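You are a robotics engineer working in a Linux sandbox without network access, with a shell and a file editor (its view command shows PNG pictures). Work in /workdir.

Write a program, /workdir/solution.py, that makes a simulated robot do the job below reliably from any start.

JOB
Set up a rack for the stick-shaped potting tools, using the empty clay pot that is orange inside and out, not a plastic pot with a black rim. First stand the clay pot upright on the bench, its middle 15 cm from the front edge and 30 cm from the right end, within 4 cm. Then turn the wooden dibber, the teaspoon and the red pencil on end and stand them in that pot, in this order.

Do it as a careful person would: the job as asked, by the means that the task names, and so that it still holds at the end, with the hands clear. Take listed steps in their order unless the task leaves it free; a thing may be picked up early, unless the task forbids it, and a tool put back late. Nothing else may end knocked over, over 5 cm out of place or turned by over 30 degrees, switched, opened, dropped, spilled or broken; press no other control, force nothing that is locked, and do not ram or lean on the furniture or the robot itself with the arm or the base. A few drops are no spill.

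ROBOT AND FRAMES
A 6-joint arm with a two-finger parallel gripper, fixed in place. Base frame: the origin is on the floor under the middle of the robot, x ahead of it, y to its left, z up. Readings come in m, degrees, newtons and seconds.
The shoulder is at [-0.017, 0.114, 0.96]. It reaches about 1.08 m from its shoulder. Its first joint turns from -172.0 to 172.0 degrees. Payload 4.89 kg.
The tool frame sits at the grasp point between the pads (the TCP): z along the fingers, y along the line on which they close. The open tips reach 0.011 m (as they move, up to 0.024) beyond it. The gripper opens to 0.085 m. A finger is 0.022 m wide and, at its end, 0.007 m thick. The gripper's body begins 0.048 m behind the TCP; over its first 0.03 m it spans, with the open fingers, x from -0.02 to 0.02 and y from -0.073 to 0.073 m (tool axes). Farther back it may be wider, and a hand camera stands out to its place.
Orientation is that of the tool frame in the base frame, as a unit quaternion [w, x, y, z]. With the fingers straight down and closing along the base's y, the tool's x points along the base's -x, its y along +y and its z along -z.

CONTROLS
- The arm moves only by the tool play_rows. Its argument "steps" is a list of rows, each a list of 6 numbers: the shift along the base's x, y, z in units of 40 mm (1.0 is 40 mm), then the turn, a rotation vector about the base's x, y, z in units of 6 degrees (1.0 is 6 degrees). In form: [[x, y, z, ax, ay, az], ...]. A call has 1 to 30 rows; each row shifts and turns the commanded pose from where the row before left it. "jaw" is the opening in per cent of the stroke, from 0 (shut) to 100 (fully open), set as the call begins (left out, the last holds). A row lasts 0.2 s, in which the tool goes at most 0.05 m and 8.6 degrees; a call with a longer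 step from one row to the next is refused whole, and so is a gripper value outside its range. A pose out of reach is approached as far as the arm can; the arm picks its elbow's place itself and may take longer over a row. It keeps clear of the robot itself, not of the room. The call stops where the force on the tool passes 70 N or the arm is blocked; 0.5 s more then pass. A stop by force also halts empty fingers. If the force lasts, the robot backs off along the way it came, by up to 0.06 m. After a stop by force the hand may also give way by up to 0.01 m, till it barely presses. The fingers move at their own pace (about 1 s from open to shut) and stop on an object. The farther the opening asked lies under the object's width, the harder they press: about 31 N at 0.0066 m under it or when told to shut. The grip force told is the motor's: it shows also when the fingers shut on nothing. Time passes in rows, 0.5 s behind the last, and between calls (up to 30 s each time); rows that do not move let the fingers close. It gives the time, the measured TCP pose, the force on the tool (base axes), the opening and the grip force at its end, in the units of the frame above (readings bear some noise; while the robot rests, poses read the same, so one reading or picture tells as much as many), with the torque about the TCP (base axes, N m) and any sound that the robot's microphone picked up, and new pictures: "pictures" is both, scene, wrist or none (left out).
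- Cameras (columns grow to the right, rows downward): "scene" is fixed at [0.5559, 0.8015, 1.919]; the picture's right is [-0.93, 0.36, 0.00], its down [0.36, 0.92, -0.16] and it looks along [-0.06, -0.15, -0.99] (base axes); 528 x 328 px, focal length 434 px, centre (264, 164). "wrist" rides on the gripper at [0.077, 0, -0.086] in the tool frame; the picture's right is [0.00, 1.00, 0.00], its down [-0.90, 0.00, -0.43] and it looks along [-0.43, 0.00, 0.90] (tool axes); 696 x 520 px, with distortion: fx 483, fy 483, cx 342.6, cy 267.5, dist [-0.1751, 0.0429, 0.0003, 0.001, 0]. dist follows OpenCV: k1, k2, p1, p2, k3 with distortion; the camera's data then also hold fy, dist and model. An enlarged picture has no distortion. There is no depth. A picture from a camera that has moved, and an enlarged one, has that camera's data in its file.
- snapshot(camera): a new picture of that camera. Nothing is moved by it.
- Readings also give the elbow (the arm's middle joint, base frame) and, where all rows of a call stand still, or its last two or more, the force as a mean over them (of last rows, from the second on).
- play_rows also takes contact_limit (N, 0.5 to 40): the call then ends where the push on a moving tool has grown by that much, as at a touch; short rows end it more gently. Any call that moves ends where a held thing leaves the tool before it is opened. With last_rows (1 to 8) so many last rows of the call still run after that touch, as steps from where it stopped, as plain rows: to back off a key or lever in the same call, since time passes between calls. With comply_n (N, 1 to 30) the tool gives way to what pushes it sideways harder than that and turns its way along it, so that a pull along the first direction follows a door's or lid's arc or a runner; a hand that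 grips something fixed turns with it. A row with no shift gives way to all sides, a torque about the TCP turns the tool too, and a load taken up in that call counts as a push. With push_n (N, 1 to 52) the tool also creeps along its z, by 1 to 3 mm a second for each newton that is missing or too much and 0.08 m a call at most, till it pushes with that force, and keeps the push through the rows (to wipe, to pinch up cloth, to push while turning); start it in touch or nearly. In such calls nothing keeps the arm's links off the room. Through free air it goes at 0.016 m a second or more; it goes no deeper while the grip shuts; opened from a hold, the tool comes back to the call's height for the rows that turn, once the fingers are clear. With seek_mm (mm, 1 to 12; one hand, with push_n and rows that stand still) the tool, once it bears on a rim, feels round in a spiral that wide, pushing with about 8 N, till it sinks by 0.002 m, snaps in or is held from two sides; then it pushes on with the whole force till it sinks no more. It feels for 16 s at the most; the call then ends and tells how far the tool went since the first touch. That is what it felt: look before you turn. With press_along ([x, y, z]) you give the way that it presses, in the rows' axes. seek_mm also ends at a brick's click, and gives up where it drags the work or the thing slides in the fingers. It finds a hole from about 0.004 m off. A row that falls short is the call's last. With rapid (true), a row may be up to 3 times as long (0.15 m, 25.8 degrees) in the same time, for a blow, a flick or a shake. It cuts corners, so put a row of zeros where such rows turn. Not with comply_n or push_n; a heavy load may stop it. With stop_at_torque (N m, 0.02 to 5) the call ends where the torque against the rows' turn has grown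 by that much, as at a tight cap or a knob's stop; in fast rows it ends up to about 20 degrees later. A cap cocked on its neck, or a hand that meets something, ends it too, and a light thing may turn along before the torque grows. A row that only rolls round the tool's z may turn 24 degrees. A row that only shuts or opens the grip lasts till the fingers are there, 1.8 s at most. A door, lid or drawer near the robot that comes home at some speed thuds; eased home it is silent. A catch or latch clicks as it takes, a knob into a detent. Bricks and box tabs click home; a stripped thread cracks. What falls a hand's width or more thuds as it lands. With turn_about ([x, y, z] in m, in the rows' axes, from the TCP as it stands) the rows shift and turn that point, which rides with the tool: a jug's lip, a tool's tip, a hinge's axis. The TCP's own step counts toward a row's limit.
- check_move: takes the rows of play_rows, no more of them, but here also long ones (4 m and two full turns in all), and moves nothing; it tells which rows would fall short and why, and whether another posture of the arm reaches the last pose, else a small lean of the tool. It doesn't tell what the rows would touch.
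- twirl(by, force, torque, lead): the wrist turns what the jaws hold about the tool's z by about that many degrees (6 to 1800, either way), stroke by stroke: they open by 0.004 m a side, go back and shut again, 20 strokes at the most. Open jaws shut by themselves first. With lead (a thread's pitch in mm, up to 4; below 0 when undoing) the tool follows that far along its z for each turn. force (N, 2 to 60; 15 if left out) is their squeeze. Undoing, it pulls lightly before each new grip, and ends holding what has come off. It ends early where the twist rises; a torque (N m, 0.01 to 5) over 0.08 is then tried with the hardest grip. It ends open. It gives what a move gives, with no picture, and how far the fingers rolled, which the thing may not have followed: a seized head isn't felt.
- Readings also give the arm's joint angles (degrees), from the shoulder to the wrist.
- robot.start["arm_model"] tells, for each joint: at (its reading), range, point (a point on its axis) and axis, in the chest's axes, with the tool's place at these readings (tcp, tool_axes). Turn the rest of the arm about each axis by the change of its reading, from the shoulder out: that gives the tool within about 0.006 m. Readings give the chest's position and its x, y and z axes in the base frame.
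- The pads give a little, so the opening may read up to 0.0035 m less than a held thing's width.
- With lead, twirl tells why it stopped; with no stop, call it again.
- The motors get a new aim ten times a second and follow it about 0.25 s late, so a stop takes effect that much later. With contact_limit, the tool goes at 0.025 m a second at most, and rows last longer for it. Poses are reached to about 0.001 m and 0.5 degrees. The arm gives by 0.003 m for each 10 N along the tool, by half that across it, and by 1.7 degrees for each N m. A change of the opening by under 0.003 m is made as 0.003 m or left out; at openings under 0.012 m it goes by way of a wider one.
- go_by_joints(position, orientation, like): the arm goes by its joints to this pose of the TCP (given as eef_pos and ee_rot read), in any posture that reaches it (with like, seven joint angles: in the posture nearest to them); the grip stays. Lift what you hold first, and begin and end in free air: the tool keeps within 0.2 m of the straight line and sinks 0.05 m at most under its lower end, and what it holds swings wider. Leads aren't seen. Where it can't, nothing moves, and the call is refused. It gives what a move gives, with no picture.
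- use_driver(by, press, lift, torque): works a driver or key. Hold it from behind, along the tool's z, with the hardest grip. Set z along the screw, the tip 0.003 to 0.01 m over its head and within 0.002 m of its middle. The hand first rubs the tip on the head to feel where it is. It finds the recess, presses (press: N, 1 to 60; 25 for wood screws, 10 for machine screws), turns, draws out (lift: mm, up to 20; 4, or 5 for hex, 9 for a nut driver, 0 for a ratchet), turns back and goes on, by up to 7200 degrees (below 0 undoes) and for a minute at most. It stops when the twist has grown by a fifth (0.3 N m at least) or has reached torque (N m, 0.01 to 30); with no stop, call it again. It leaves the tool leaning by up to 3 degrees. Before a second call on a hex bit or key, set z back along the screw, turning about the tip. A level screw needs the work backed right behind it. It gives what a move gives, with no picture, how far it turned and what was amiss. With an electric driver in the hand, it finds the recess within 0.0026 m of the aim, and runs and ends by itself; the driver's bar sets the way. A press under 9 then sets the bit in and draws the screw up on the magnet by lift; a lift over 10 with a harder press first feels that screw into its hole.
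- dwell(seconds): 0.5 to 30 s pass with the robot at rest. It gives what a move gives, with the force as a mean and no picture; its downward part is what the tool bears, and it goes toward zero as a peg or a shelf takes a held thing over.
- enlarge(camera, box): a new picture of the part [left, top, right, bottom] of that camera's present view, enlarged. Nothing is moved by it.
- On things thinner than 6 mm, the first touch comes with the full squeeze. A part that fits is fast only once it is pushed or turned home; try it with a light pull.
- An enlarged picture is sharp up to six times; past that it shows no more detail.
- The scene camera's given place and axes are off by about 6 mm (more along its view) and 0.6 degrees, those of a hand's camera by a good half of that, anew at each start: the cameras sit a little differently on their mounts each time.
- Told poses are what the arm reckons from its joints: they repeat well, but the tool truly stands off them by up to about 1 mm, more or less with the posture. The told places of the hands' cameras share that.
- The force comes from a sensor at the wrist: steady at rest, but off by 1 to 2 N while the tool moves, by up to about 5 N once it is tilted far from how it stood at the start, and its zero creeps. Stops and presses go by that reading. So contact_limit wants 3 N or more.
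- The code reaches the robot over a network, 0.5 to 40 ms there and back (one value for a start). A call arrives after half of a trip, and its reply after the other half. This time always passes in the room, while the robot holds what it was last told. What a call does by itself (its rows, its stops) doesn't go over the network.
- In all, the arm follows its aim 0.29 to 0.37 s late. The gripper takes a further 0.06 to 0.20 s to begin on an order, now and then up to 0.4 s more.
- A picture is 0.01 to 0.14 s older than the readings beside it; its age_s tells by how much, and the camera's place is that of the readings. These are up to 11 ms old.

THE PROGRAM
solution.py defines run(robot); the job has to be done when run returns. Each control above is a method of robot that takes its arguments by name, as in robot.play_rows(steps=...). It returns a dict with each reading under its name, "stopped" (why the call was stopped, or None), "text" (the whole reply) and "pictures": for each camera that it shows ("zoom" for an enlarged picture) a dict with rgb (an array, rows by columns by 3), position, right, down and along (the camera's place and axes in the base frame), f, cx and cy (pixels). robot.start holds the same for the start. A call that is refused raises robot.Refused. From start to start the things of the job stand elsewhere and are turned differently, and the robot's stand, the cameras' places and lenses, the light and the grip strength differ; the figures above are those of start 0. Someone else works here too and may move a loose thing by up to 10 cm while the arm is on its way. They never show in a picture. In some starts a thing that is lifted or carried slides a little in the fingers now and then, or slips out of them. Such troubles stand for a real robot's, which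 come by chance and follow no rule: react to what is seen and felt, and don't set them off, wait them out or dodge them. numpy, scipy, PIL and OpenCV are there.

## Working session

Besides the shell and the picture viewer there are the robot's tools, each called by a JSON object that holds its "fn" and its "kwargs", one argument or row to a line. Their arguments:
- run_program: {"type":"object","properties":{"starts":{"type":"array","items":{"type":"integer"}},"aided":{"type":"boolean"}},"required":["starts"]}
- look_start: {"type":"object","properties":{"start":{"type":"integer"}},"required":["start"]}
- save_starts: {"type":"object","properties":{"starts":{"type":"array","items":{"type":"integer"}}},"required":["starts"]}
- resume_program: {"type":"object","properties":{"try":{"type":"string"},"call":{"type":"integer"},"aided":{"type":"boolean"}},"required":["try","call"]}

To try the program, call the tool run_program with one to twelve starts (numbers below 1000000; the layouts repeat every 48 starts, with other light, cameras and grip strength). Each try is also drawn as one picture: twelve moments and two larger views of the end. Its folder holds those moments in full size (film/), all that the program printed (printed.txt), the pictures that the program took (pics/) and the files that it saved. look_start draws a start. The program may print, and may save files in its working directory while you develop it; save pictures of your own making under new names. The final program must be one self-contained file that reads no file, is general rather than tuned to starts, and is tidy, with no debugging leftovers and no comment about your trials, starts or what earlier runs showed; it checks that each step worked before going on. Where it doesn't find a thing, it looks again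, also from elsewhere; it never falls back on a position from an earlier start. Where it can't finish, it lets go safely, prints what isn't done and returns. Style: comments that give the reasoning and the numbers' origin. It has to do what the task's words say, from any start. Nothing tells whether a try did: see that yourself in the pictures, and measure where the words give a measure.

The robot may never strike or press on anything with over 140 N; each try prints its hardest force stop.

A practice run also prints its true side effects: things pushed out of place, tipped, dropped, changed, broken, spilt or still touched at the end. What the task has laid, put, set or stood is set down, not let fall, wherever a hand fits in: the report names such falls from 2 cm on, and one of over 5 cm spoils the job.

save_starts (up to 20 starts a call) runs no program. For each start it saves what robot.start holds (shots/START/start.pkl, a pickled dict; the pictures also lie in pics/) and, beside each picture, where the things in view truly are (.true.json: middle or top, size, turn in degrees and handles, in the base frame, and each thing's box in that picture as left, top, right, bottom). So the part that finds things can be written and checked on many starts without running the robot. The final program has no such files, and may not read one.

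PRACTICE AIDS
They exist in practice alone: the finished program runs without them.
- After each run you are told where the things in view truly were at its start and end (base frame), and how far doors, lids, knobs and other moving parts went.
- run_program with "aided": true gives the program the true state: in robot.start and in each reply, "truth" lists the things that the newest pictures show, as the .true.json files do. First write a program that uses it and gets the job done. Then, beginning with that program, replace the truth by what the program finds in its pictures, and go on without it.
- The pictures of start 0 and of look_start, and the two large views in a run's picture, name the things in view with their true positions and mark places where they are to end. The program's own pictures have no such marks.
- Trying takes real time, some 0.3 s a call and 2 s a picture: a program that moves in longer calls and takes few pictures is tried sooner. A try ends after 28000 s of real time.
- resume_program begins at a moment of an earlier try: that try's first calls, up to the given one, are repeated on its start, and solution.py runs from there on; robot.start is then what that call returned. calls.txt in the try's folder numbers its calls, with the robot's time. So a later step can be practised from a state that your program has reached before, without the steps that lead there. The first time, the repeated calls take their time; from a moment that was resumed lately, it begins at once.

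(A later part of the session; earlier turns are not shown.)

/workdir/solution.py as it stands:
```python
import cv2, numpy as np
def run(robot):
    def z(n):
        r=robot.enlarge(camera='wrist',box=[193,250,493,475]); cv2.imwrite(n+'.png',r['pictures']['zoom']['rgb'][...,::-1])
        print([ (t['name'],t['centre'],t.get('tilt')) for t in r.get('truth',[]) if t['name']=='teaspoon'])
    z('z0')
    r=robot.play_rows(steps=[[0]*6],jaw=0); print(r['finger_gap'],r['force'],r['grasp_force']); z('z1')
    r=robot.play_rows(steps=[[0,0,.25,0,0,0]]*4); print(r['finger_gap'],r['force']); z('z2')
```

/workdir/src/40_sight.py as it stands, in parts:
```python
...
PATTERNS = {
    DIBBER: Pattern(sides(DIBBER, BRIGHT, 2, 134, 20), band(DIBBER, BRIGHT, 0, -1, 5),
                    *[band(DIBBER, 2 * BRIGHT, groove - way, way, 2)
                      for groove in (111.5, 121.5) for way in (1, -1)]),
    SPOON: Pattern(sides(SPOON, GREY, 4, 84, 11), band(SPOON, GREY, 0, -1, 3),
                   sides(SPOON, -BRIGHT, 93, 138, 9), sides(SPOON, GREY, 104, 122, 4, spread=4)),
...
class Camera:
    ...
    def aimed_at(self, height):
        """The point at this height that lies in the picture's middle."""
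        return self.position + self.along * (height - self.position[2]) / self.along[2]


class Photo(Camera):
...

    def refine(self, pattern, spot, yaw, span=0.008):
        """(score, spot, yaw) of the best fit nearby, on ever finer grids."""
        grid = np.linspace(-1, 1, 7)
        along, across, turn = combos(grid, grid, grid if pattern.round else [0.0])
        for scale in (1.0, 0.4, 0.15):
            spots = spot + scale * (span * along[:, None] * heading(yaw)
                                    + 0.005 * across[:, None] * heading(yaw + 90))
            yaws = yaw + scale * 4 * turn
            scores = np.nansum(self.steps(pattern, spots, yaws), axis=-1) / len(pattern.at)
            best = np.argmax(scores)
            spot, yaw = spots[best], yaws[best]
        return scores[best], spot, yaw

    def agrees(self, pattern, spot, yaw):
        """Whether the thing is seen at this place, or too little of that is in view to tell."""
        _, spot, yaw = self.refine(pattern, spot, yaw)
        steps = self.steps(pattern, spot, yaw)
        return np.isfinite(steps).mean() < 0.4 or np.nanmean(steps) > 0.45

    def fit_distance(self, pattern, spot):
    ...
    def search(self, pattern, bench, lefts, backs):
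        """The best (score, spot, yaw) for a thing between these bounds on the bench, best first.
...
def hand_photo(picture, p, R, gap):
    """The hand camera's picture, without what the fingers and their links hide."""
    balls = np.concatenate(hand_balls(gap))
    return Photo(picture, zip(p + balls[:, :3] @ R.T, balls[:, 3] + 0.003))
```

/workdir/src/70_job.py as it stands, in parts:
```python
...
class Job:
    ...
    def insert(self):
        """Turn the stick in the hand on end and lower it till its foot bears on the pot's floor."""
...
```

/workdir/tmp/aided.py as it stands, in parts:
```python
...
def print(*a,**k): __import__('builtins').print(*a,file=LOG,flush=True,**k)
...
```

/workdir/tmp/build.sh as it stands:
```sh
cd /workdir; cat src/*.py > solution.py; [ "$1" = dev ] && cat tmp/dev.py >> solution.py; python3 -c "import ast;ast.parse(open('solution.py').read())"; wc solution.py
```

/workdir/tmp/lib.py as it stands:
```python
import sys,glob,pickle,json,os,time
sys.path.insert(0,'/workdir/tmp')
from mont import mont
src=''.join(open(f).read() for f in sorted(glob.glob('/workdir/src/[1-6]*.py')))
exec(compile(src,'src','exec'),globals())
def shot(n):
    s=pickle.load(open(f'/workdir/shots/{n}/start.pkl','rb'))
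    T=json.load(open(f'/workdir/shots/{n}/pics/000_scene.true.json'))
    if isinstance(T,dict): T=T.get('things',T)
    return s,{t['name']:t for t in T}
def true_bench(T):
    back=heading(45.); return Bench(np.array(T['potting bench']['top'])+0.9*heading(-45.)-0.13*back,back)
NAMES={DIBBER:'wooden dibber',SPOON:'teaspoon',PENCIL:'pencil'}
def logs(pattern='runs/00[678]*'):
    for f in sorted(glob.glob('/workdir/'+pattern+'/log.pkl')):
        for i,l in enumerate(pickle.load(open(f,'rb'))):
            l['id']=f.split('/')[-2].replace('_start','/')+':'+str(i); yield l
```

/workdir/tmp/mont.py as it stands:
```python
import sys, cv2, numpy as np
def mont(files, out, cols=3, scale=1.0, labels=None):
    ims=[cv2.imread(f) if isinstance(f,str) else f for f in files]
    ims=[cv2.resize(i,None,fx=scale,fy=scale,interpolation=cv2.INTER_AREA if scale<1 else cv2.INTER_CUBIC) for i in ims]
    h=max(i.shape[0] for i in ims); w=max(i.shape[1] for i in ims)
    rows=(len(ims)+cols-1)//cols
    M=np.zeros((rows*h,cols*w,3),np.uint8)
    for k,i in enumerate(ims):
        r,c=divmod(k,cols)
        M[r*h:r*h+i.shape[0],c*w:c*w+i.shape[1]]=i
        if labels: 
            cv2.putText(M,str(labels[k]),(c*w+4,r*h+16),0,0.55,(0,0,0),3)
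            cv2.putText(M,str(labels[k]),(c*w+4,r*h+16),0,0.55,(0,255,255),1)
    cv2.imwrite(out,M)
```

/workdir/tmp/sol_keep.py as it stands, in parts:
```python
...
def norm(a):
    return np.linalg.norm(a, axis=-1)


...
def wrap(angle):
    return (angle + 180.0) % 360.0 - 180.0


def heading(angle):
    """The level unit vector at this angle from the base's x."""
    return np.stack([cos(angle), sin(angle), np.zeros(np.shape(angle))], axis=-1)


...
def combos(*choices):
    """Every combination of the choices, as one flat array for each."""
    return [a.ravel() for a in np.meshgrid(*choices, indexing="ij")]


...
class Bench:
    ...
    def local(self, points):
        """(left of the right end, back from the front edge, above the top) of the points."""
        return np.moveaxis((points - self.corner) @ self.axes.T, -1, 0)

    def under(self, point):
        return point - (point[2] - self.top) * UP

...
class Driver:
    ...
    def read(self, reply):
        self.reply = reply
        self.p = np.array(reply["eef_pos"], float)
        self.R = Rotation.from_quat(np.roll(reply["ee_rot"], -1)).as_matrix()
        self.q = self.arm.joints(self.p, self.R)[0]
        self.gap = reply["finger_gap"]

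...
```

```bash
cd /workdir && python3 - <<'E'
s=open('src/40_sight.py').read()
s=s.replace('''    def refine(self, pattern, spot, yaw, span=0.008):
        """(score, spot, yaw) of the best fit nearby, on ever finer grids."""
        grid = np.linspace(-1, 1, 7)
        along, across, turn = combos(grid, grid, grid if pattern.round else [0.0])
        for scale in (1.0, 0.4, 0.15):
            spots = spot + scale * (span * along[:, None] * heading(yaw)
                                    + 0.005 * across[:, None] * heading(yaw + 90))
''','''    def refine(self, pattern, spot, yaw, span=0.014):
        """(score, spot, yaw) of the best fit nearby, on ever finer grids. Along a stick it looks
        farther, by span, since only the ends and marks tell that place."""
        grid = np.linspace(-1, 1, 7)
        along, across, turn = combos(np.arange(-span, span + 0.001, 0.002), 0.005 * grid,
                                     grid if pattern.round else [0.0])
        for scale in (1.0, 0.4, 0.15):
            spots = spot + scale * (along[:, None] * heading(yaw) + across[:, None] * heading(yaw + 90))
''')
s=s.replace('''        _, spot, yaw = self.refine(pattern, spot, yaw)
        steps = self.steps(pattern, spot, yaw)
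        return np.isfinite(steps).mean() < 0.4 or np.nanmean(steps) > 0.45
''','''        score, spot, yaw = self.refine(pattern, spot, yaw, 0.008)
        seen = np.isfinite(self.steps(pattern, spot, yaw)).mean()
        # A stick that was pushed along itself still fits in part, but better farther on.
        farther = self.refine(pattern, spot, yaw, 0.10)[0]
        return seen < 0.4 or score > 0.33 * seen and score > farther - 0.15
''')
open('src/40_sight.py','w').write(s)
E
cat > tmp/t15.py <<'E'
import sys; sys.path.insert(0,'tmp')
from lib import *
import re
N={**NAMES,POT:'clay pot'}
pat=sys.argv[1]; which=sys.argv[2]
for l in logs(pat):
    pic=dict(l['pic']); 
    if l['pic']['rgb'].shape[1]<600: continue
    pic['position']=pic['position']+(l['nearer'] or 0)*np.asarray(pic['along'])
    for th in (DIBBER,SPOON,PENCIL):
        if th.name[-3:] not in which: continue
        if not re.search(f'(find|expect) {th}',l['tag'].split('/')[-1] if 'expect' in l['tag'] else l['tag'].split('/')[-2] if '/' in l['tag'] else ''): continue
        t=l['truth'].get(N[th]); 
        if t is None or N[th] not in l['now'] or t['centre'][2]>0.83 or t['centre'][2]<0.7: continue
        ph=hand_photo(pic,l['p'],l['R'],l['gap']); b=true_bench(l['truth']); c=b.under(np.array(t['centre']))
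        if 'expect' in l['tag']:
            sc,sp,y=ph.refine(PATTERNS[th],c,t['yaw'],.008); seen=np.isfinite(ph.steps(PATTERNS[th],sp,y)).mean()
            off=[ph.agrees(PATTERNS[th],c+d*heading(t['yaw']+a),t['yaw']) for d,a in((.03,0),(.06,180),(.05,90),(.05,-90),(.08,45),(.02,90))]
            print(l['id'],th,'EXPECT',f'{sc/max(seen,.01):.2f} seen {seen:.2f} far {ph.refine(PATTERNS[th],sp,y,.1)[0]-sc:.2f}',''.join('X' if o else '.' for o in off))
        else:
            le,bk,_=b.local(ph.aimed_at(.8)); f=ph.search(PATTERNS[th],b,(max(le-.17,0),le+.17),(max(bk-.17,0),.4))
            print(l['id'],th,f'h{ph.position[2]-.8:.2f}',[(round(float(x[0]),2),int(1000*norm(x[1]-c)),int(wrap(x[2]-t['yaw']))) for x in f[:3]])
E
python3 tmp/t15.py 'runs/010*' ber,cil
```

```text
010/1:6 wooden dibber h0.30 [(0.88, 3, 0), (0.42, 71, -166), (0.39, 35, -2)]
010/1:7 wooden dibber EXPECT 0.55 seen 1.00 far 0.00 ......
010/1:16 red pencil h0.30 [(0.97, 1, 0), (0.97, 1, 0), (0.7, 21, 0)]
010/1:17 red pencil EXPECT 0.95 seen 1.00 far 0.00 ......
010/13:6 wooden dibber h0.30 [(0.67, 2, 1), (0.54, 119, -177), (0.45, 64, 12)]
010/13:7 wooden dibber h0.44 [(0.86, 2, 0), (0.86, 2, 0), (0.57, 20, -179)]
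010/13:8 wooden dibber h0.28 [(0.88, 2, 0), (0.88, 2, 0), (0.5, 116, -176)]
010/13:9 wooden dibber EXPECT 0.45 seen 0.87 far 0.06 XX...X
010/13:10 wooden dibber h0.30 [(0.76, 4, 0), (0.76, 4, 0), (0.55, 10, 0)]
010/13:11 wooden dibber EXPECT 0.63 seen 0.96 far 0.00 ......
010/13:22 red pencil h0.30 [(0.99, 2, 0), (0.99, 2, 0), (0.78, 8, 179)]
010/13:23 red pencil EXPECT 0.98 seen 1.00 far 0.00 ......
010/2:6 wooden dibber h0.30 [(0.87, 4, 0), (0.87, 4, 0), (0.42, 100, 56)]
010/2:7 wooden dibber EXPECT 0.42 seen 1.00 far 0.04 X...XX
010/2:8 wooden dibber h0.30 [(0.87, 4, 0), (0.87, 4, 0), (0.54, 18, 0)]
010/2:17 red pencil h0.31 [(0.99, 5, 0), (0.99, 5, 0), (0.99, 5, 0)]
010/2:18 red pencil EXPECT 0.93 seen 1.00 far 0.00 ......
010/2:19 red pencil h0.31 [(0.99, 6, 0), (0.99, 6, 0), (0.99, 5, 0)]
010/2:20 red pencil EXPECT 0.93 seen 1.00 far 0.00 ......
010/6:6 wooden dibber h0.30 [(0.86, 0, 0), (0.86, 0, 0), (0.61, 9, 0)]
010/6:7 wooden dibber EXPECT 0.59 seen 1.00 far 0.00 ......
010/6:16 red pencil h0.30 [(0.93, 1, 0), (0.46, 64, -176), (0.22, 139, 177)]
010/6:17 red pencil EXPECT 0.97 seen 0.87 far 0.00 ......
010/7:6 wooden dibber h0.29 [(0.84, 2, 0), (0.54, 8, 0), (0.43, 20, -179)]
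010/7:7 wooden dibber EXPECT 0.45 seen 1.00 far 0.01 ......
010/7:8 wooden dibber h0.29 [(0.84, 2, 0), (0.84, 2, 0), (0.44, 42, -177)]
010/9:6 wooden dibber h0.30 [(0.79, 2, 0), (0.79, 2, 0), (0.44, 21, -176)]
010/9:7 wooden dibber EXPECT 0.47 seen 1.00 far 0.00 ......
010/9:14 red pencil h0.30 [(0.97, 2, 0), (0.97, 2, 0), (0.76, 9, -178)]
010/9:15 red pencil EXPECT 0.98 seen 1.00 far 0.00 ....X.
```

```bash
cd /workdir && sh tmp/build.sh dev
```

```text
 1409  8719 71732 solution.py
```

{"fn": "run_program", "kwargs": {
  "starts": [7,3,14,15,17,20,21,25,28,4,5,8],
  "aided": true
}}

```text
start 7: the program ran to its end; ended at 339 s after 138 calls; force stops 0; side effects: none; picture: runs/012_start7/film.png
truly, at the start (base frame, m): clay pot middle [0.556, 0.678, 0.85], turned -83.0 degrees; potting bench top [0.29, 0.856, 0.8], turned -45.0 degrees; wooden dibber middle [0.299, 0.909, 0.81], turned -50.0 degrees; teaspoon middle [0.776, 0.269, 0.807], turned 8.0 degrees; pencil middle [0.437, 0.725, 0.804], turned 41.0 degrees
truly, at the end (base frame, m): clay pot middle [0.734, 0.443, 0.85], turned -84.0 degrees; potting bench top [0.29, 0.856, 0.8], turned -45.0 degrees; wooden dibber middle [0.763, 0.453, 0.873], turned 14.0 degrees; teaspoon middle [0.755, 0.41, 0.874], turned 122.0 degrees; pencil middle [0.693, 0.43, 0.888], turned -131.0 degrees; spray head middle [0.829, 0.71, 0.896], turned -45.0 degrees; pot saucer middle [0.909, 0.541, 0.812], turned -45.0 degrees; heated propagator plug middle [1.039, 0.41, 0.848], turned -45.0 degrees; mister nozzle middle [0.796, 0.742, 0.974], turned to 90.0 degrees (shut 0.0, open 90.0); mister trigger middle [0.802, 0.737, 0.933], turned to -0.0 degrees (shut 0.0, open 20.0); plant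 mister middle [0.833, 0.706, 0.868], turned -45.0 degrees; heated propagator cord middle [1.047, 0.475, 0.812]; cloth drawer middle [0.708, 0.524, 0.689], slid to 0.0 (shut 0.0, open 0.3)
truly, parts that move: mister nozzle turns from 0 (shut) to 90 (open) degrees: 90 at the start, 90 to 90 on the way, 90 at the end; mister trigger turns from 0 (shut) to 20 (open) degrees: -0 at the start, -0 to -0 on the way, -0 at the end; cloth drawer slides from 0 (shut) to 300 (open) mm: 0 at the start, 0 to 0 on the way, 0 at the end; label drawer slides from 0 (shut) to 300 (open) mm: 0 at the start, 0 to 0 on the way, 0 at the end; propagator switch turns from -12 (shut) to 12 (open) degrees: -12 at the start, -12 to -12 on the way, -12 at the end; thermostat dial turns from -90 (shut) to 90 (open) degrees: -90 at the start, -90 to -90 on the way, -90 at the end; propagator needle turns from -57 (shut) to 57 (open) degrees: -18.3 at the start, -18.3 to -18.3 on the way, -18.3 at the end
The clay pot is in its place, with the dibber, the teaspoon and the pencil in it.
1 troubles: 86s insert/feel: stopped in row 23: the held thing left the tool; the command

start 3: the program ran to its end; ended at 226 s after 109 calls; force stops 0; side effects: none; picture: runs/012_start3/film.png
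truly, at the start (base frame, m): clay pot middle [0.518, 0.759, 0.85], turned -148.0 degrees; potting bench top [0.219, 0.926, 0.8], turned -45.0 degrees; wooden dibber middle [0.296, 0.711, 0.81], turned 140.0 degrees; teaspoon middle [0.696, 0.338, 0.807], turned 121.0 degrees; pencil middle [0.321, 0.931, 0.805], turned -128.0 degrees
truly, at the end (base frame, m): clay pot middle [0.66, 0.514, 0.85], turned -145.0 degrees; potting bench top [0.219, 0.926, 0.8], turned -45.0 degrees; wooden dibber middle [0.68, 0.492, 0.874], turned 128.0 degrees; teaspoon middle [0.694, 0.531, 0.874], turned -147.0 degrees; pencil middle [0.659, 0.557, 0.89], turned 92.0 degrees; spray head middle [0.758, 0.781, 0.896], turned -45.0 degrees; mister nozzle middle [0.725, 0.813, 0.974], turned to 90.0 degrees (shut 0.0, open 90.0); mister trigger middle [0.731, 0.808, 0.933], turned to -0.0 degrees (shut 0.0, open 20.0); pot saucer middle [0.838, 0.612, 0.812], turned -45.0 degrees; plant mister middle [0.762, 0.777, 0.868], turned -45.0 degrees; cloth drawer middle [0.637, 0.595, 0.689], slid to 0.0 (shut 0.0, open 0.3); heated propagator plug middle [0.969, 0.481, 0.848], turned -45.0 degrees; plant label middle [0.561, 0.846, 0.804], turned -35.0 degrees
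truly, parts that move: mister nozzle turns from 0 (shut) to 90 (open) degrees: 90 at the start, 90 to 90 on the way, 90 at the end; mister trigger turns from 0 (shut) to 20 (open) degrees: -0 at the start, -0 to -0 on the way, -0 at the end; cloth drawer slides from 0 (shut) to 300 (open) mm: 0 at the start, 0 to 0 on the way, 0 at the end; label drawer slides from 0 (shut) to 300 (open) mm: 0 at the start, 0 to 0 on the way, 0 at the end; thermostat dial turns from -90 (shut) to 90 (open) degrees: -90 at the start, -90 to -90 on the way, -90 at the end
The clay pot is in its place, with the dibber, the teaspoon and the pencil in it.
2 troubles: 33s carry_pot/shut_on clay pot: the fingers did not shut on the clay pot | 127s pick teaspoon/shut_on teaspoon: the fingers did not shut on the teaspoon

start 14: the program ran to its end; ended at 459 s after 200 calls; force stops 0; side effects: none; picture: runs/012_start14/film.png
truly, at the start (base frame, m): clay pot middle [0.567, 0.71, 0.85], turned -45.0 degrees; potting bench top [0.29, 0.926, 0.8], turned -45.0 degrees; wooden dibber middle [0.358, 0.905, 0.81], turned -78.0 degrees; teaspoon middle [0.824, 0.278, 0.807], turned -178.0 degrees; pencil middle [0.472, 0.791, 0.804], turned 26.0 degrees
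truly, at the end (base frame, m): clay pot middle [0.725, 0.509, 0.85], turned -49.0 degrees; potting bench top [0.29, 0.926, 0.8], turned -45.0 degrees; wooden dibber middle [0.754, 0.499, 0.873], turned 18.0 degrees; teaspoon middle [0.741, 0.512, 0.863], turned 175.0 degrees; pencil middle [0.472, 0.791, 0.804], turned 26.0 degrees; spray head middle [0.829, 0.781, 0.896], turned -45.0 degrees; mister nozzle middle [0.796, 0.813, 0.974], turned to 90.0 degrees (shut 0.0, open 90.0); mister trigger middle [0.802, 0.808, 0.933], turned to -0.0 degrees (shut 0.0, open 20.0); pot saucer middle [0.909, 0.612, 0.812], turned -45.0 degrees; plant mister middle [0.833, 0.776, 0.868], turned -45.0 degrees
truly, parts that move: mister nozzle turns from 0 (shut) to 90 (open) degrees: 90 at the start, 90 to 90 on the way, 90 at the end; mister trigger turns from 0 (shut) to 20 (open) degrees: -0 at the start, -0 to -0 on the way, -0 at the end; cloth drawer slides from 0 (shut) to 300 (open) mm: 0 at the start, 0 to 0 on the way, 0 at the end; label drawer slides from 0 (shut) to 300 (open) mm: 0 at the start, 0 to 0 on the way, 0 at the end; thermostat dial turns from -90 (shut) to 90 (open) degrees: -90 at the start, -90 to -90 on the way, -90 at the end; propagator switch turns from -12 (shut) to 12 (open) degrees: -12 at the start, -12 to -12 on the way, -12 at the end
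Stopped because the teaspoon was not found. Not done: stand the teaspoon in the pot; stand the red pencil in the pot; see that it all holds
7 troubles: 34s carry_pot/expect clay pot: the clay pot is not where it was | 127s pick teaspoon/shut_on teaspoon: the fingers did not shut on the teaspoon | 153s stand_stick teaspoon/insert: stopped in row 10: the held thing left the tool; the command | 180s fetch teaspoon/pick teaspoon: stopped in row 6: the held thing left the tool; the

start 15: the program ran to its end; ended at 190 s after 82 calls; force stops 0; side effects: none; picture: runs/012_start15/film.png
truly, at the start (base frame, m): clay pot middle [0.622, 0.56, 0.85], turned 92.0 degrees; potting bench top [0.255, 0.891, 0.8], turned -45.0 degrees; wooden dibber middle [0.213, 0.845, 0.81], turned 145.0 degrees; teaspoon middle [0.769, 0.305, 0.807], turned -21.0 degrees; pencil middle [0.527, 0.655, 0.804], turned 63.0 degrees
truly, at the end (base frame, m): clay pot middle [0.693, 0.481, 0.85], turned 94.0 degrees; potting bench top [0.255, 0.891, 0.8], turned -45.0 degrees; wooden dibber middle [0.718, 0.463, 0.875], turned 137.0 degrees; teaspoon middle [0.719, 0.509, 0.873], turned -142.0 degrees; pencil middle [0.687, 0.506, 0.875], turned -79.0 degrees; spray head middle [0.793, 0.745, 0.896], turned -45.0 degrees; mister nozzle middle [0.761, 0.778, 0.974], turned to 90.0 degrees (shut 0.0, open 90.0); pot saucer middle [0.873, 0.576, 0.812], turned -45.0 degrees; mister trigger middle [0.766, 0.772, 0.933], turned to -0.0 degrees (shut 0.0, open 20.0); plant mister middle [0.798, 0.741, 0.868], turned -45.0 degrees; heated propagator plug middle [1.004, 0.445, 0.848], turned -45.0 degrees; heated propagator cord middle [1.011, 0.51, 0.812]
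truly, parts that move: mister nozzle turns from 0 (shut) to 90 (open) degrees: 90 at the start, 90 to 90 on the way, 90 at the end; mister trigger turns from 0 (shut) to 20 (open) degrees: -0 at the start, -0 to -0 on the way, -0 at the end; propagator switch turns from -12 (shut) to 12 (open) degrees: -12 at the start, -12 to -12 on the way, -12 at the end; thermostat dial turns from -90 (shut) to 90 (open) degrees: -90 at the start, -90 to -90 on the way, -90 at the end; cloth drawer slides from 0 (shut) to 300 (open) mm: 0 at the start, 0 to 0 on the way, 0 at the end
The clay pot is in its place, with the dibber, the teaspoon and the pencil in it.
0 troubles:

start 17: the program ran to its end; ended at 274 s after 125 calls; force stops 0; side effects: none; picture: runs/012_start17/film.png
truly, at the start (base frame, m): clay pot middle [0.554, 0.769, 0.85], turned 65.0 degrees; potting bench top [0.255, 0.962, 0.8], turned -45.0 degrees; wooden dibber middle [0.251, 0.939, 0.81], turned 136.0 degrees; teaspoon middle [0.803, 0.353, 0.807], turned 62.0 degrees; pencil middle [0.383, 0.738, 0.804], turned -57.0 degrees
truly, at the end (base frame, m): clay pot middle [0.691, 0.543, 0.85], turned 67.0 degrees; potting bench top [0.255, 0.962, 0.8], turned -45.0 degrees; wooden dibber middle [0.711, 0.521, 0.875], turned 143.0 degrees; teaspoon middle [0.726, 0.559, 0.873], turned 180.0 degrees; pencil middle [0.688, 0.57, 0.876], turned 88.0 degrees; spray head middle [0.793, 0.816, 0.896], turned -45.0 degrees; pot saucer middle [0.873, 0.647, 0.812], turned -45.0 degrees; mister nozzle middle [0.761, 0.849, 0.974], turned to 90.0 degrees (shut 0.0, open 90.0); mister trigger middle [0.766, 0.843, 0.933], turned to -0.0 degrees (shut 0.0, open 20.0); heated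 propagator plug middle [1.004, 0.516, 0.848], turned -45.0 degrees; plant mister middle [0.798, 0.812, 0.868], turned -45.0 degrees; cloth drawer middle [0.673, 0.63, 0.689], slid to 0.0 (shut 0.0, open 0.3); heated propagator cord middle [1.011, 0.581, 0.812]
truly, parts that move: mister nozzle turns from 0 (shut) to 90 (open) degrees: 90 at the start, 90 to 90 on the way, 90 at the end; mister trigger turns from 0 (shut) to 20 (open) degrees: -0 at the start, -0 to -0 on the way, -0 at the end; cloth drawer slides from 0 (shut) to 300 (open) mm: 0 at the start, 0 to 0 on the way, 0 at the end; propagator switch turns from -12 (shut) to 12 (open) degrees: -12 at the start, -12 to -12 on the way, -12 at the end; label drawer slides from 0 (shut) to 300 (open) mm: 0 at the start, 0 to 0 on the way, 0 at the end; thermostat dial turns from -90 (shut) to 90 (open) degrees: -90 at the start, -90 to -90 on the way, -90 at the end
The clay pot is in its place, with the dibber, the teaspoon and the pencil in it.
3 troubles: 76s stand_stick wooden dibber/insert: stopped in row 10: the held thing left the tool; the command | 193s stand_stick red pencil/insert: stopped in row 14: the held thing left the tool; the command | 218s stand_stick red pencil/pick red pencil: stopped in row 6: the held thing left the tool; the commande

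start 20: the program ran to its end; ended at 417 s after 180 calls; force stops 0; side effects: dibber was dropped, not set down; picture: runs/012_start20/film.png
truly, at the start (base frame, m): clay pot middle [0.631, 0.791, 0.85], turned 141.0 degrees; potting bench top [0.325, 0.962, 0.8], turned -45.0 degrees; wooden dibber middle [0.424, 0.9, 0.81], turned -170.0 degrees; teaspoon middle [0.926, 0.408, 0.807], turned -173.0 degrees; pencil middle [0.478, 0.72, 0.804], turned -124.0 degrees
truly, at the end (base frame, m): clay pot middle [0.765, 0.55, 0.85], turned 144.0 degrees; potting bench top [0.325, 0.962, 0.8], turned -45.0 degrees; wooden dibber middle [0.73, 0.673, 0.81], turned -37.0 degrees; teaspoon middle [0.926, 0.408, 0.807], turned -173.0 degrees; pencil middle [0.478, 0.72, 0.804], turned -124.0 degrees; spray head middle [0.864, 0.816, 0.896], turned -45.0 degrees; mister nozzle middle [0.832, 0.849, 0.974], turned to 90.0 degrees (shut 0.0, open 90.0); mister trigger middle [0.837, 0.843, 0.933], turned to -0.0 degrees (shut 0.0, open 20.0); pot saucer middle [0.944, 0.647, 0.812], turned -45.0 degrees; plant mister middle [0.868, 0.812, 0.868], turned -45.0 degrees
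truly, parts that move: mister nozzle turns from 0 (shut) to 90 (open) degrees: 90 at the start, 90 to 90 on the way, 90 at the end; mister trigger turns from 0 (shut) to 20 (open) degrees: -0 at the start, -0 to -0 on the way, -0 at the end; cloth drawer slides from 0 (shut) to 300 (open) mm: 0 at the start, 0 to 0 on the way, 0 at the end; propagator switch turns from -12 (shut) to 12 (open) degrees: -12 at the start, -12 to -12 on the way, -12 at the end; label drawer slides from 0 (shut) to 300 (open) mm: 0 at the start, 0 to 0 on the way, 0 at the end; thermostat dial turns from -90 (shut) to 90 (open) degrees: -90 at the start, -90 to -90 on the way, -90 at the end
Stopped because the wooden dibber was not found. Not done: stand the wooden dibber in the pot; stand the teaspoon in the pot; stand the red pencil in the pot; see that it all holds
5 troubles: 38s carry_pot: the fingers came down on the clay pot's rim | 89s stand_stick wooden dibber/insert: stopped in row 11: the held thing left the tool; the command | 116s stand_stick wooden dibber/insert: stopped in row 21: the held thing left the tool; the command | 279s stand_stick wooden dibber: the wooden dibber was not found |

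start 21: the program ran to its end; ended at 272 s after 122 calls; force stops 0; side effects: none; picture: runs/012_start21/film.png
truly, at the start (base frame, m): clay pot middle [0.533, 0.677, 0.85], turned 91.0 degrees; potting bench top [0.219, 0.926, 0.8], turned -45.0 degrees; wooden dibber middle [0.231, 1.051, 0.81], turned 160.0 degrees; teaspoon middle [0.745, 0.438, 0.807], turned 37.0 degrees; pencil middle [0.276, 0.742, 0.804], turned -77.0 degrees
truly, at the end (base frame, m): clay pot middle [0.659, 0.513, 0.85], turned 94.0 degrees; potting bench top [0.219, 0.926, 0.8], turned -45.0 degrees; wooden dibber middle [0.685, 0.496, 0.875], turned 146.0 degrees; teaspoon middle [0.675, 0.548, 0.874], turned -124.0 degrees; pencil middle [0.646, 0.535, 0.875], turned -62.0 degrees; spray head middle [0.758, 0.781, 0.896], turned -45.0 degrees; pot saucer middle [0.838, 0.612, 0.812], turned -45.0 degrees; heated propagator plug middle [0.969, 0.481, 0.848], turned -45.0 degrees; mister trigger middle [0.731, 0.808, 0.933], turned to -0.0 degrees (shut 0.0, open 20.0); plant mister middle [0.762, 0.776, 0.868], turned -45.0 degrees; cloth drawer middle [0.637, 0.595, 0.689], slid to 0.0 (shut 0.0, open 0.3); heated propagator cord middle [0.976, 0.546, 0.812]; thermostat dial middle [0.995, 0.663, 0.842], turned to -90.0 degrees (shut -90.0, open 90.0)
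truly, parts that move: mister trigger turns from 0 (shut) to 20 (open) degrees: -0 at the start, -0 to -0 on the way, -0 at the end; propagator switch turns from -12 (shut) to 12 (open) degrees: -12 at the start, -12 to -12 on the way, -12 at the end; thermostat dial turns from -90 (shut) to 90 (open) degrees: -90 at the start, -90 to -90 on the way, -90 at the end; cloth drawer slides from 0 (shut) to 300 (open) mm: 0 at the start, 0 to 0 on the way, 0 at the end
The clay pot is in its place, with the dibber, the teaspoon and the pencil in it.
2 troubles: 40s carry_pot/shut_on clay pot: the fingers did not shut on the clay pot | 222s stand_stick red pencil/insert: stopped in row 19: the held thing left the tool; the command

start 25: the program ran to its end; ended at 222 s after 92 calls; force stops 0; side effects: none; picture: runs/012_start25/film.png
truly, at the start (base frame, m): clay pot middle [0.527, 0.712, 0.85], turned -115.0 degrees; potting bench top [0.29, 0.926, 0.8], turned -45.0 degrees; wooden dibber middle [0.318, 0.917, 0.81], turned -4.0 degrees; teaspoon middle [0.836, 0.274, 0.807], turned 78.0 degrees; pencil middle [0.413, 0.812, 0.804], turned -130.0 degrees
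truly, at the end (base frame, m): clay pot middle [0.725, 0.515, 0.85], turned -112.0 degrees; potting bench top [0.29, 0.926, 0.8], turned -45.0 degrees; wooden dibber middle [0.707, 0.541, 0.876], turned -61.0 degrees; teaspoon middle [0.75, 0.545, 0.874], turned -137.0 degrees; pencil middle [0.751, 0.513, 0.876], turned -2.0 degrees; spray head middle [0.828, 0.781, 0.896], turned -45.0 degrees; mister nozzle middle [0.796, 0.813, 0.974], turned to 90.0 degrees (shut 0.0, open 90.0); mister trigger middle [0.801, 0.808, 0.933], turned to -0.0 degrees (shut 0.0, open 20.0); pot saucer middle [0.908, 0.612, 0.812], turned -45.0 degrees; plant mister middle [0.833, 0.777, 0.868], turned -45.0 degrees; cloth drawer middle [0.708, 0.595, 0.689], slid to 0.0 (shut 0.0, open 0.3); plant label middle [0.632, 0.846, 0.804], turned -35.0 degrees; heated propagator plug middle [1.039, 0.481, 0.848], turned -45.0 degrees
truly, parts that move: mister nozzle turns from 0 (shut) to 90 (open) degrees: 90 at the start, 90 to 90 on the way, 90 at the end; mister trigger turns from 0 (shut) to 20 (open) degrees: -0 at the start, -0 to -0 on the way, -0 at the end; cloth drawer slides from 0 (shut) to 300 (open) mm: 0 at the start, 0 to 0 on the way, 0 at the end; label drawer slides from 0 (shut) to 300 (open) mm: 0 at the start, 0 to 0 on the way, 0 at the end; thermostat dial turns from -90 (shut) to 90 (open) degrees: -90 at the start, -90 to -90 on the way, -90 at the end
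The clay pot is in its place, with the dibber, the teaspoon and the pencil in it.
1 troubles: 165s pick red pencil/expect red pencil: the red pencil is not where it was

start 28: the program ran to its end; ended at 394 s after 162 calls; force stops 0; side effects: none; picture: runs/012_start28/film.png
truly, at the start (base frame, m): clay pot middle [0.681, 0.709, 0.85], turned -2.0 degrees; potting bench top [0.254, 0.962, 0.8], turned -45.0 degrees; wooden dibber middle [0.275, 0.931, 0.81], turned -41.0 degrees; teaspoon middle [0.893, 0.471, 0.807], turned 129.0 degrees; pencil middle [0.205, 0.886, 0.804], turned -16.0 degrees
truly, at the end (base frame, m): clay pot middle [0.695, 0.55, 0.85], turned -4.0 degrees; potting bench top [0.254, 0.962, 0.8], turned -45.0 degrees; wooden dibber middle [0.712, 0.524, 0.876], turned -55.0 degrees; teaspoon middle [0.723, 0.563, 0.875], turned -133.0 degrees; pencil middle [0.69, 0.508, 0.89], turned -75.0 degrees; plant pot middle [0.459, 1.167, 0.846], turned -45.0 degrees
truly, parts that move: propagator switch turns from -12 (shut) to 12 (open) degrees: -12 at the start, -12 to -12 on the way, -12 at the end; left vent slider slides from 0 (shut) to 10 (open) mm: 0 at the start, 0 to 0 on the way, 0 at the end; thermostat dial turns from -90 (shut) to 90 (open) degrees: -90 at the start, -90 to -90 on the way, -90 at the end; propagator lid turns from 0 (shut) to 98 (open) degrees: -0 at the start, -0 to -0 on the way, -0 at the end; cloth drawer slides from 0 (shut) to 300 (open) mm: 0 at the start, 0 to 0 on the way, 0 at the end; mister nozzle turns from 0 (shut) to 90 (open) degrees: 90 at the start, 90 to 90 on the way, 90 at the end; mister trigger turns from 0 (shut) to 20 (open) degrees: -0 at the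 start, -0 to -0 on the way, -0 at the end
The clay pot is in its place, with the dibber, the teaspoon and the pencil in it.
0 troubles:

start 4: the program ran to its end; ended at 251 s after 108 calls; force stops 0; side effects: none; picture: runs/012_start4/film.png
truly, at the start (base frame, m): clay pot middle [0.653, 0.586, 0.85], turned -77.0 degrees; potting bench top [0.325, 0.891, 0.8], turned -45.0 degrees; wooden dibber middle [0.421, 0.844, 0.81], turned 98.0 degrees; teaspoon middle [0.897, 0.342, 0.807], turned -133.0 degrees; pencil middle [0.401, 0.681, 0.804], turned -28.0 degrees
truly, at the end (base frame, m): clay pot middle [0.758, 0.478, 0.85], turned -74.0 degrees; potting bench top [0.325, 0.891, 0.8], turned -45.0 degrees; wooden dibber middle [0.781, 0.457, 0.875], turned 124.0 degrees; teaspoon middle [0.792, 0.496, 0.873], turned -156.0 degrees; pencil middle [0.759, 0.521, 0.889], turned -95.0 degrees; spray head middle [0.864, 0.745, 0.896], turned -45.0 degrees; mister nozzle middle [0.832, 0.778, 0.974], turned to 90.0 degrees (shut 0.0, open 90.0); mister trigger middle [0.837, 0.772, 0.933], turned to -0.0 degrees (shut 0.0, open 20.0); pot saucer middle [0.944, 0.576, 0.812], turned -45.0 degrees; plant mister middle [0.868, 0.741, 0.868], turned -45.0 degrees; cloth drawer middle [0.743, 0.559, 0.689], slid to 0.0 (shut 0.0, open 0.3); heated propagator plug middle [1.075, 0.445, 0.848], turned -45.0 degrees; duster middle [0.696, 0.609, 0.666], its own corners [[0.553, 0.602, 0.666], [0.698, 0.468, 0.667], [0.833, 0.614, 0.667], [0.688, 0.747, 0.667]], 100% lying open; plant label middle [0.668, 0.81, 0.804], turned -35.0 degrees
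truly, parts that move: mister nozzle turns from 0 (shut) to 90 (open) degrees: 90 at the start, 90 to 90 on the way, 90 at the end; mister trigger turns from 0 (shut) to 20 (open) degrees: -0 at the start, -0 to -0 on the way, -0 at the end; cloth drawer slides from 0 (shut) to 300 (open) mm: 0 at the start, 0 to 0 on the way, 0 at the end; propagator switch turns from -12 (shut) to 12 (open) degrees: -12 at the start, -12 to -12 on the way, -12 at the end; thermostat dial turns from -90 (shut) to 90 (open) degrees: -90 at the start, -90 to -90 on the way, -90 at the end; label drawer slides from 0 (shut) to 300 (open) mm: 0 at the start, 0 to 0 on the way, 0 at the end
The clay pot is in its place, with the dibber, the teaspoon and the pencil in it.
1 troubles: 148s stand_stick teaspoon/pick teaspoon: stopped in row 6: the held thing left the tool; the commande

start 5: the program ran to its end; ended at 212 s after 94 calls; force stops 0; side effects: none; picture: runs/012_start5/film.png
truly, at the start (base frame, m): clay pot middle [0.528, 0.656, 0.85], turned -113.0 degrees; potting bench top [0.219, 0.926, 0.8], turned -45.0 degrees; wooden dibber middle [0.144, 0.926, 0.81], turned -83.0 degrees; teaspoon middle [0.746, 0.289, 0.807], turned -79.0 degrees; pencil middle [0.318, 0.877, 0.804], turned 163.0 degrees
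truly, at the end (base frame, m): clay pot middle [0.665, 0.511, 0.85], turned -114.0 degrees; potting bench top [0.219, 0.926, 0.8], turned -45.0 degrees; wooden dibber middle [0.693, 0.494, 0.875], turned -10.0 degrees; teaspoon middle [0.685, 0.523, 0.865], turned -178.0 degrees; pencil middle [0.659, 0.553, 0.891], turned -80.0 degrees; spray head middle [0.758, 0.781, 0.896], turned -45.0 degrees; pot saucer middle [0.838, 0.612, 0.812], turned -45.0 degrees; plant mister middle [0.762, 0.776, 0.868], turned -45.0 degrees; cloth drawer middle [0.637, 0.595, 0.689], slid to 0.0 (shut 0.0, open 0.3); heated propagator plug middle [0.969, 0.481, 0.848], turned -45.0 degrees; plant label middle [0.562, 0.845, 0.804], turned -35.0 degrees; heated propagator cord middle [0.976, 0.546, 0.812]
truly, parts that move: cloth drawer slides from 0 (shut) to 300 (open) mm: 0 at the start, 0 to 0 on the way, 0 at the end; thermostat dial turns from -90 (shut) to 90 (open) degrees: -90 at the start, -90 to -90 on the way, -90 at the end; label drawer slides from 0 (shut) to 300 (open) mm: 0 at the start, 0 to 0 on the way, 0 at the end
The clay pot is in its place, with the dibber, the teaspoon and the pencil in it.
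1 troubles: 115s stand_stick teaspoon/pick teaspoon: stopped in row 6: the held thing left the tool; the commande

start 8: the program ran to its end; ended at 210 s after 94 calls; force stops 0; side effects: none; picture: runs/012_start8/film.png
truly, at the start (base frame, m): clay pot middle [0.59, 0.622, 0.85], turned -25.0 degrees; potting bench top [0.219, 0.926, 0.8], turned -45.0 degrees; wooden dibber middle [0.359, 0.896, 0.81], turned 12.0 degrees; teaspoon middle [0.729, 0.31, 0.807], turned 39.0 degrees; pencil middle [0.448, 0.71, 0.804], turned 105.0 degrees
truly, at the end (base frame, m): clay pot middle [0.66, 0.512, 0.85], turned -24.0 degrees; potting bench top [0.219, 0.926, 0.8], turned -45.0 degrees; wooden dibber middle [0.636, 0.534, 0.875], turned -54.0 degrees; teaspoon middle [0.675, 0.547, 0.873], turned -122.0 degrees; pencil middle [0.685, 0.512, 0.875], turned -179.0 degrees; spray head middle [0.758, 0.781, 0.896], turned -45.0 degrees; pot saucer middle [0.838, 0.612, 0.812], turned -45.0 degrees; mister nozzle middle [0.725, 0.813, 0.974], turned to 90.0 degrees (shut 0.0, open 90.0); heated propagator plug middle [0.969, 0.481, 0.848], turned -45.0 degrees; plant mister middle [0.762, 0.776, 0.868], turned -45.0 degrees; cloth drawer middle [0.637, 0.595, 0.689], slid to 0.0 (shut 0.0, open 0.3); heated propagator cord middle [0.976, 0.546, 0.812]
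truly, parts that move: mister nozzle turns from 0 (shut) to 90 (open) degrees: 90 at the start, 90 to 90 on the way, 90 at the end; propagator switch turns from -12 (shut) to 12 (open) degrees: -12 at the start, -12 to -12 on the way, -12 at the end; mister trigger turns from 0 (shut) to 20 (open) degrees: -0 at the start, -0 to -0 on the way, -0 at the end; cloth drawer slides from 0 (shut) to 300 (open) mm: 0 at the start, 0 to 0 on the way, 0 at the end
The clay pot is in its place, with the dibber, the teaspoon and the pencil in it.
1 troubles: 112s pick teaspoon/shut_on teaspoon: the fingers did not shut on the teaspoon
```

```bash
cd /workdir && sed -n '/stand_stick wooden/,$p' runs/012_start20/log.txt | cut -c1-190 | head -48; echo; sed -n '/stand_stick teaspoon/,$p' runs/012_start14/log.txt | cut -c1-190 | grep -v "expect\|fits teaspoon $\|direct" | head -75
```

```text
   70stand_stick wooden dibber
   70  find wooden dibber
   74     ->fits wooden dibber 0.83e(-3,-1,-0) 0.45e(-106,75,-58) 0.45e(-106,75,-58)
   74   ->direct_grasp <cost=4.517 place=0.112 tilt=-30.0 skew=0.0 q=[69, 72, 31, 119, 115, -125]>
   74  pick wooden dibber <cost=4.517 place=0.112 tilt=-30.0 skew=0.0 q=[69, 72, 31, 119, 115, -125]>
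   79    expect wooden dibber
        agrees wooden dibber seen 1.00 score 0.76 e(-3,-1,-0)
   82     ->feel True [0.0, -0.0, 0.006] gap 0.0424
   85     ->shut_on 0.0151
   87  insert
   87     ->stand <cost=2.203 bearing=105.0 q=[18, 57, 51, 112, 38, -85]> room 0.0113
   89   TROUBLE in insert: stopped in row 11: the held thing left the tool; the commanded pose is now the measured one gap 0.0 p [0.5491 0.7892 0.9175]
   89  recover
   92  find wooden dibber
   96     ->fits wooden dibber 0.70e(-3,1,1) 0.70e(-3,1,1) 0.54e(7,0,-0)
   98     ->fits wooden dibber 0.72e(-3,1,0) 0.72e(-3,1,0)
   98   ->direct_grasp <cost=5.235 place=0.112 tilt=-40.0 skew=0.0 q=[63, 82, 14, 112, 127, -116]>
   98  pick wooden dibber <cost=5.235 place=0.112 tilt=-40.0 skew=0.0 q=[63, 82, 14, 112, 127, -116]>
  103    expect wooden dibber
        agrees wooden dibber seen 1.00 score 0.74 e(-3,1,0)
  106     ->feel True [-0.0, 0.0, 0.006] gap 0.0428
  109     ->shut_on 0.0151
  111  insert
  111     ->stand <cost=2.165 bearing=105.0 q=[20, 57, 47, 108, 49, -83]> room 0.0114
  116   TROUBLE in insert: stopped in row 21: the held thing left the tool; the commanded pose is now the measured one gap 0.0 p [0.7305 0.5867 1.139 ]
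  116  recover
  118  find wooden dibber
  124     ->fits wooden dibber 
  135     ->fits wooden dibber 0.75e(-4,1,-0)
  137     ->fits wooden dibber 
  140     ->fits wooden dibber 0.79e(-5,2,-1) 0.79e(-5,2,-1) 0.48e(95,28,174)
  143     ->fits wooden dibber 
  150     ->fits wooden dibber 0.71e(5,-0,0) 0.71e(5,-0,0) 0.48e(-8,13,178)
  156     ->fits wooden dibber 
  167     ->fits wooden dibber 0.47e(-247,47,96) 0.46e(-264,65,89)
  170     ->fits wooden dibber 0.46e(-261,61,-84)
  174     ->fits wooden dibber 
  180     ->fits wooden dibber 0.67e(3,0,1) 0.67e(3,0,1) 0.46e(-11,16,177)
  186     ->fits wooden dibber 
  192     ->fits wooden dibber 0.49e(3,1,-1)
  198     ->fits wooden dibber 
  204     ->fits wooden dibber 0.71e(5,-0,0) 0.71e(5,-0,1) 0.47e(-7,13,178)
  210     ->fits wooden dibber 
  222     ->fits wooden dibber 0.51e(-269,67,87) 0.48e(-249,47,94)
  225     ->fits wooden dibber 0.46e(-260,63,-83)
  229     ->fits wooden dibber 
  242     ->fits wooden dibber 0.75e(-5,3,0) 0.53e(-16,13,-0) 0.50e(94,28,174)
  244     ->fits wooden dibber 

  110stand_stick teaspoon
  110  find teaspoon
  112     ->fits teaspoon 0.75e(-2,1,1)
  112  pick teaspoon <cost=7.012 place=0.03 tilt=10.0 skew=0.0 q=[10, 68, 28, 86, 89, 7]>
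        agrees teaspoon seen 0.88 score 0.70 e(-2,1,1)
  123     ->feel True [0.0, 0.0, 0.007] gap 0.0365
  127     TROUBLE in shut_on: the fingers did not shut on the teaspoon gap 0.036 p [0.8646 0.2816 0.826 ]
  127  recover
  130  find teaspoon
  135     ->fits teaspoon 0.57e(-2,-0,3)
  135  pick teaspoon <cost=6.793 place=0.03 tilt=10.0 skew=0.0 q=[10, 68, 27, 85, 90, 0]>
        agrees teaspoon seen 0.92 score 0.72 e(-2,-0,3)
  145     ->feel True [0.001, 0.0, 0.007] gap 0.0365
  148     ->shut_on 0.0029
  150  insert
  150     ->stand <cost=6.665 bearing=15.0 q=[33, 55, 85, 210, 107, 6]> room 0.0070
  153   TROUBLE in insert: stopped in row 10: the held thing left the tool; the commanded pose is now the measured one gap 0.0 p [0.8923 0.4109 0.9477]
  153  recover
  155  find teaspoon
  163     ->fits teaspoon 0.63e(-3,1,2)
  163  fetch teaspoon
  163    pick teaspoon <cost=0.628 place=0.06 tilt=-5.0 skew=0.0 q=[17, 70, 27, 102, 91, 7]>
        agrees teaspoon seen 0.92 score 0.55 e(-3,1,2)
  175       ->feel True [0.0, -0.0, 0.007] gap 0.0296
  178       ->shut_on 0.0072
  180     TROUBLE in pick: stopped in row 6: the held thing left the tool; the commanded pose is now the measured one gap 0.0 p [0.8933 0.3877 0.8641]
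  180  recover
  183  find teaspoon
  188     ->fits teaspoon 0.69e(-3,1,-0) 0.47e(-81,34,138)
  188  fetch teaspoon
  188    pick teaspoon <cost=0.477 place=0.06 tilt=-10.0 skew=0.0 q=[17, 68, 32, 110, 93, 17]>
        agrees teaspoon seen 1.00 score 0.62 e(-3,1,-0)
  198       ->feel True [0.0, 0.0, 0.007] gap 0.0299
  200       ->shut_on 0.0072
  202    lay
  213       ->feel True [0.0, 0.0, 0.008] gap 0.0072
  216  find teaspoon
  220     ->fits teaspoon 0.69e(1,2,-2)
  220  pick teaspoon <cost=5.946 place=0.03 tilt=20.0 skew=0.0 q=[12, 46, 81, 146, 84, 163]>
        agrees teaspoon seen 1.00 score 0.67 e(1,2,-2)
  229     ->feel True [0.0, -0.0, 0.007] gap 0.0365
  232     ->shut_on 0.0084
  234  insert
  234     ->stand <cost=5.992 bearing=45.0 q=[29, 51, 90, 207, 90, -2]> room 0.0109
  254     TROUBLE in feel: stopped in row 14: the held thing left the tool; the commanded pose is now the measured one gap 0.0 p [0.7293 0.522  0.912 ]
  254  recover
  256  find teaspoon
  299     ->fits teaspoon 0.51e(56,2,6) 0.51e(61,1,-170)
  352    find clay pot
  357       ->fits clay pot 0.94e(1,0) 0.94e(1,0) 0.94e(1,-0)
  357   ->check_pot {'wooden dibber': '356.0000'} nearer 0.008680243793389969 wooden dibber [0.754, 0.499, 0.873] tilt 77 z [0.802, 0.943]
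  357 TROUBLE in stand_stick: the teaspoon was not found gap 0.0847 p [0.6769 0.5092 1.0745]
  357recover
  360stand_stick teaspoon
  360  find teaspoon
  398     ->fits teaspoon 0.53e(56,0,9)
  449    find clay pot
  454       ->fits clay pot 0.94e(0,0) 0.94e(0,1)
  454   ->check_pot {'wooden dibber': '356.0000'} nearer 0.008680243793389969 wooden dibber [0.754, 0.499, 0.873] tilt 77 z [0.802, 0.943]
  454 TROUBLE in stand_stick: the teaspoon was not found gap 0.0847 p [0.679  0.5092 1.0757]
  454recover
cpu 36.686911749000004
```

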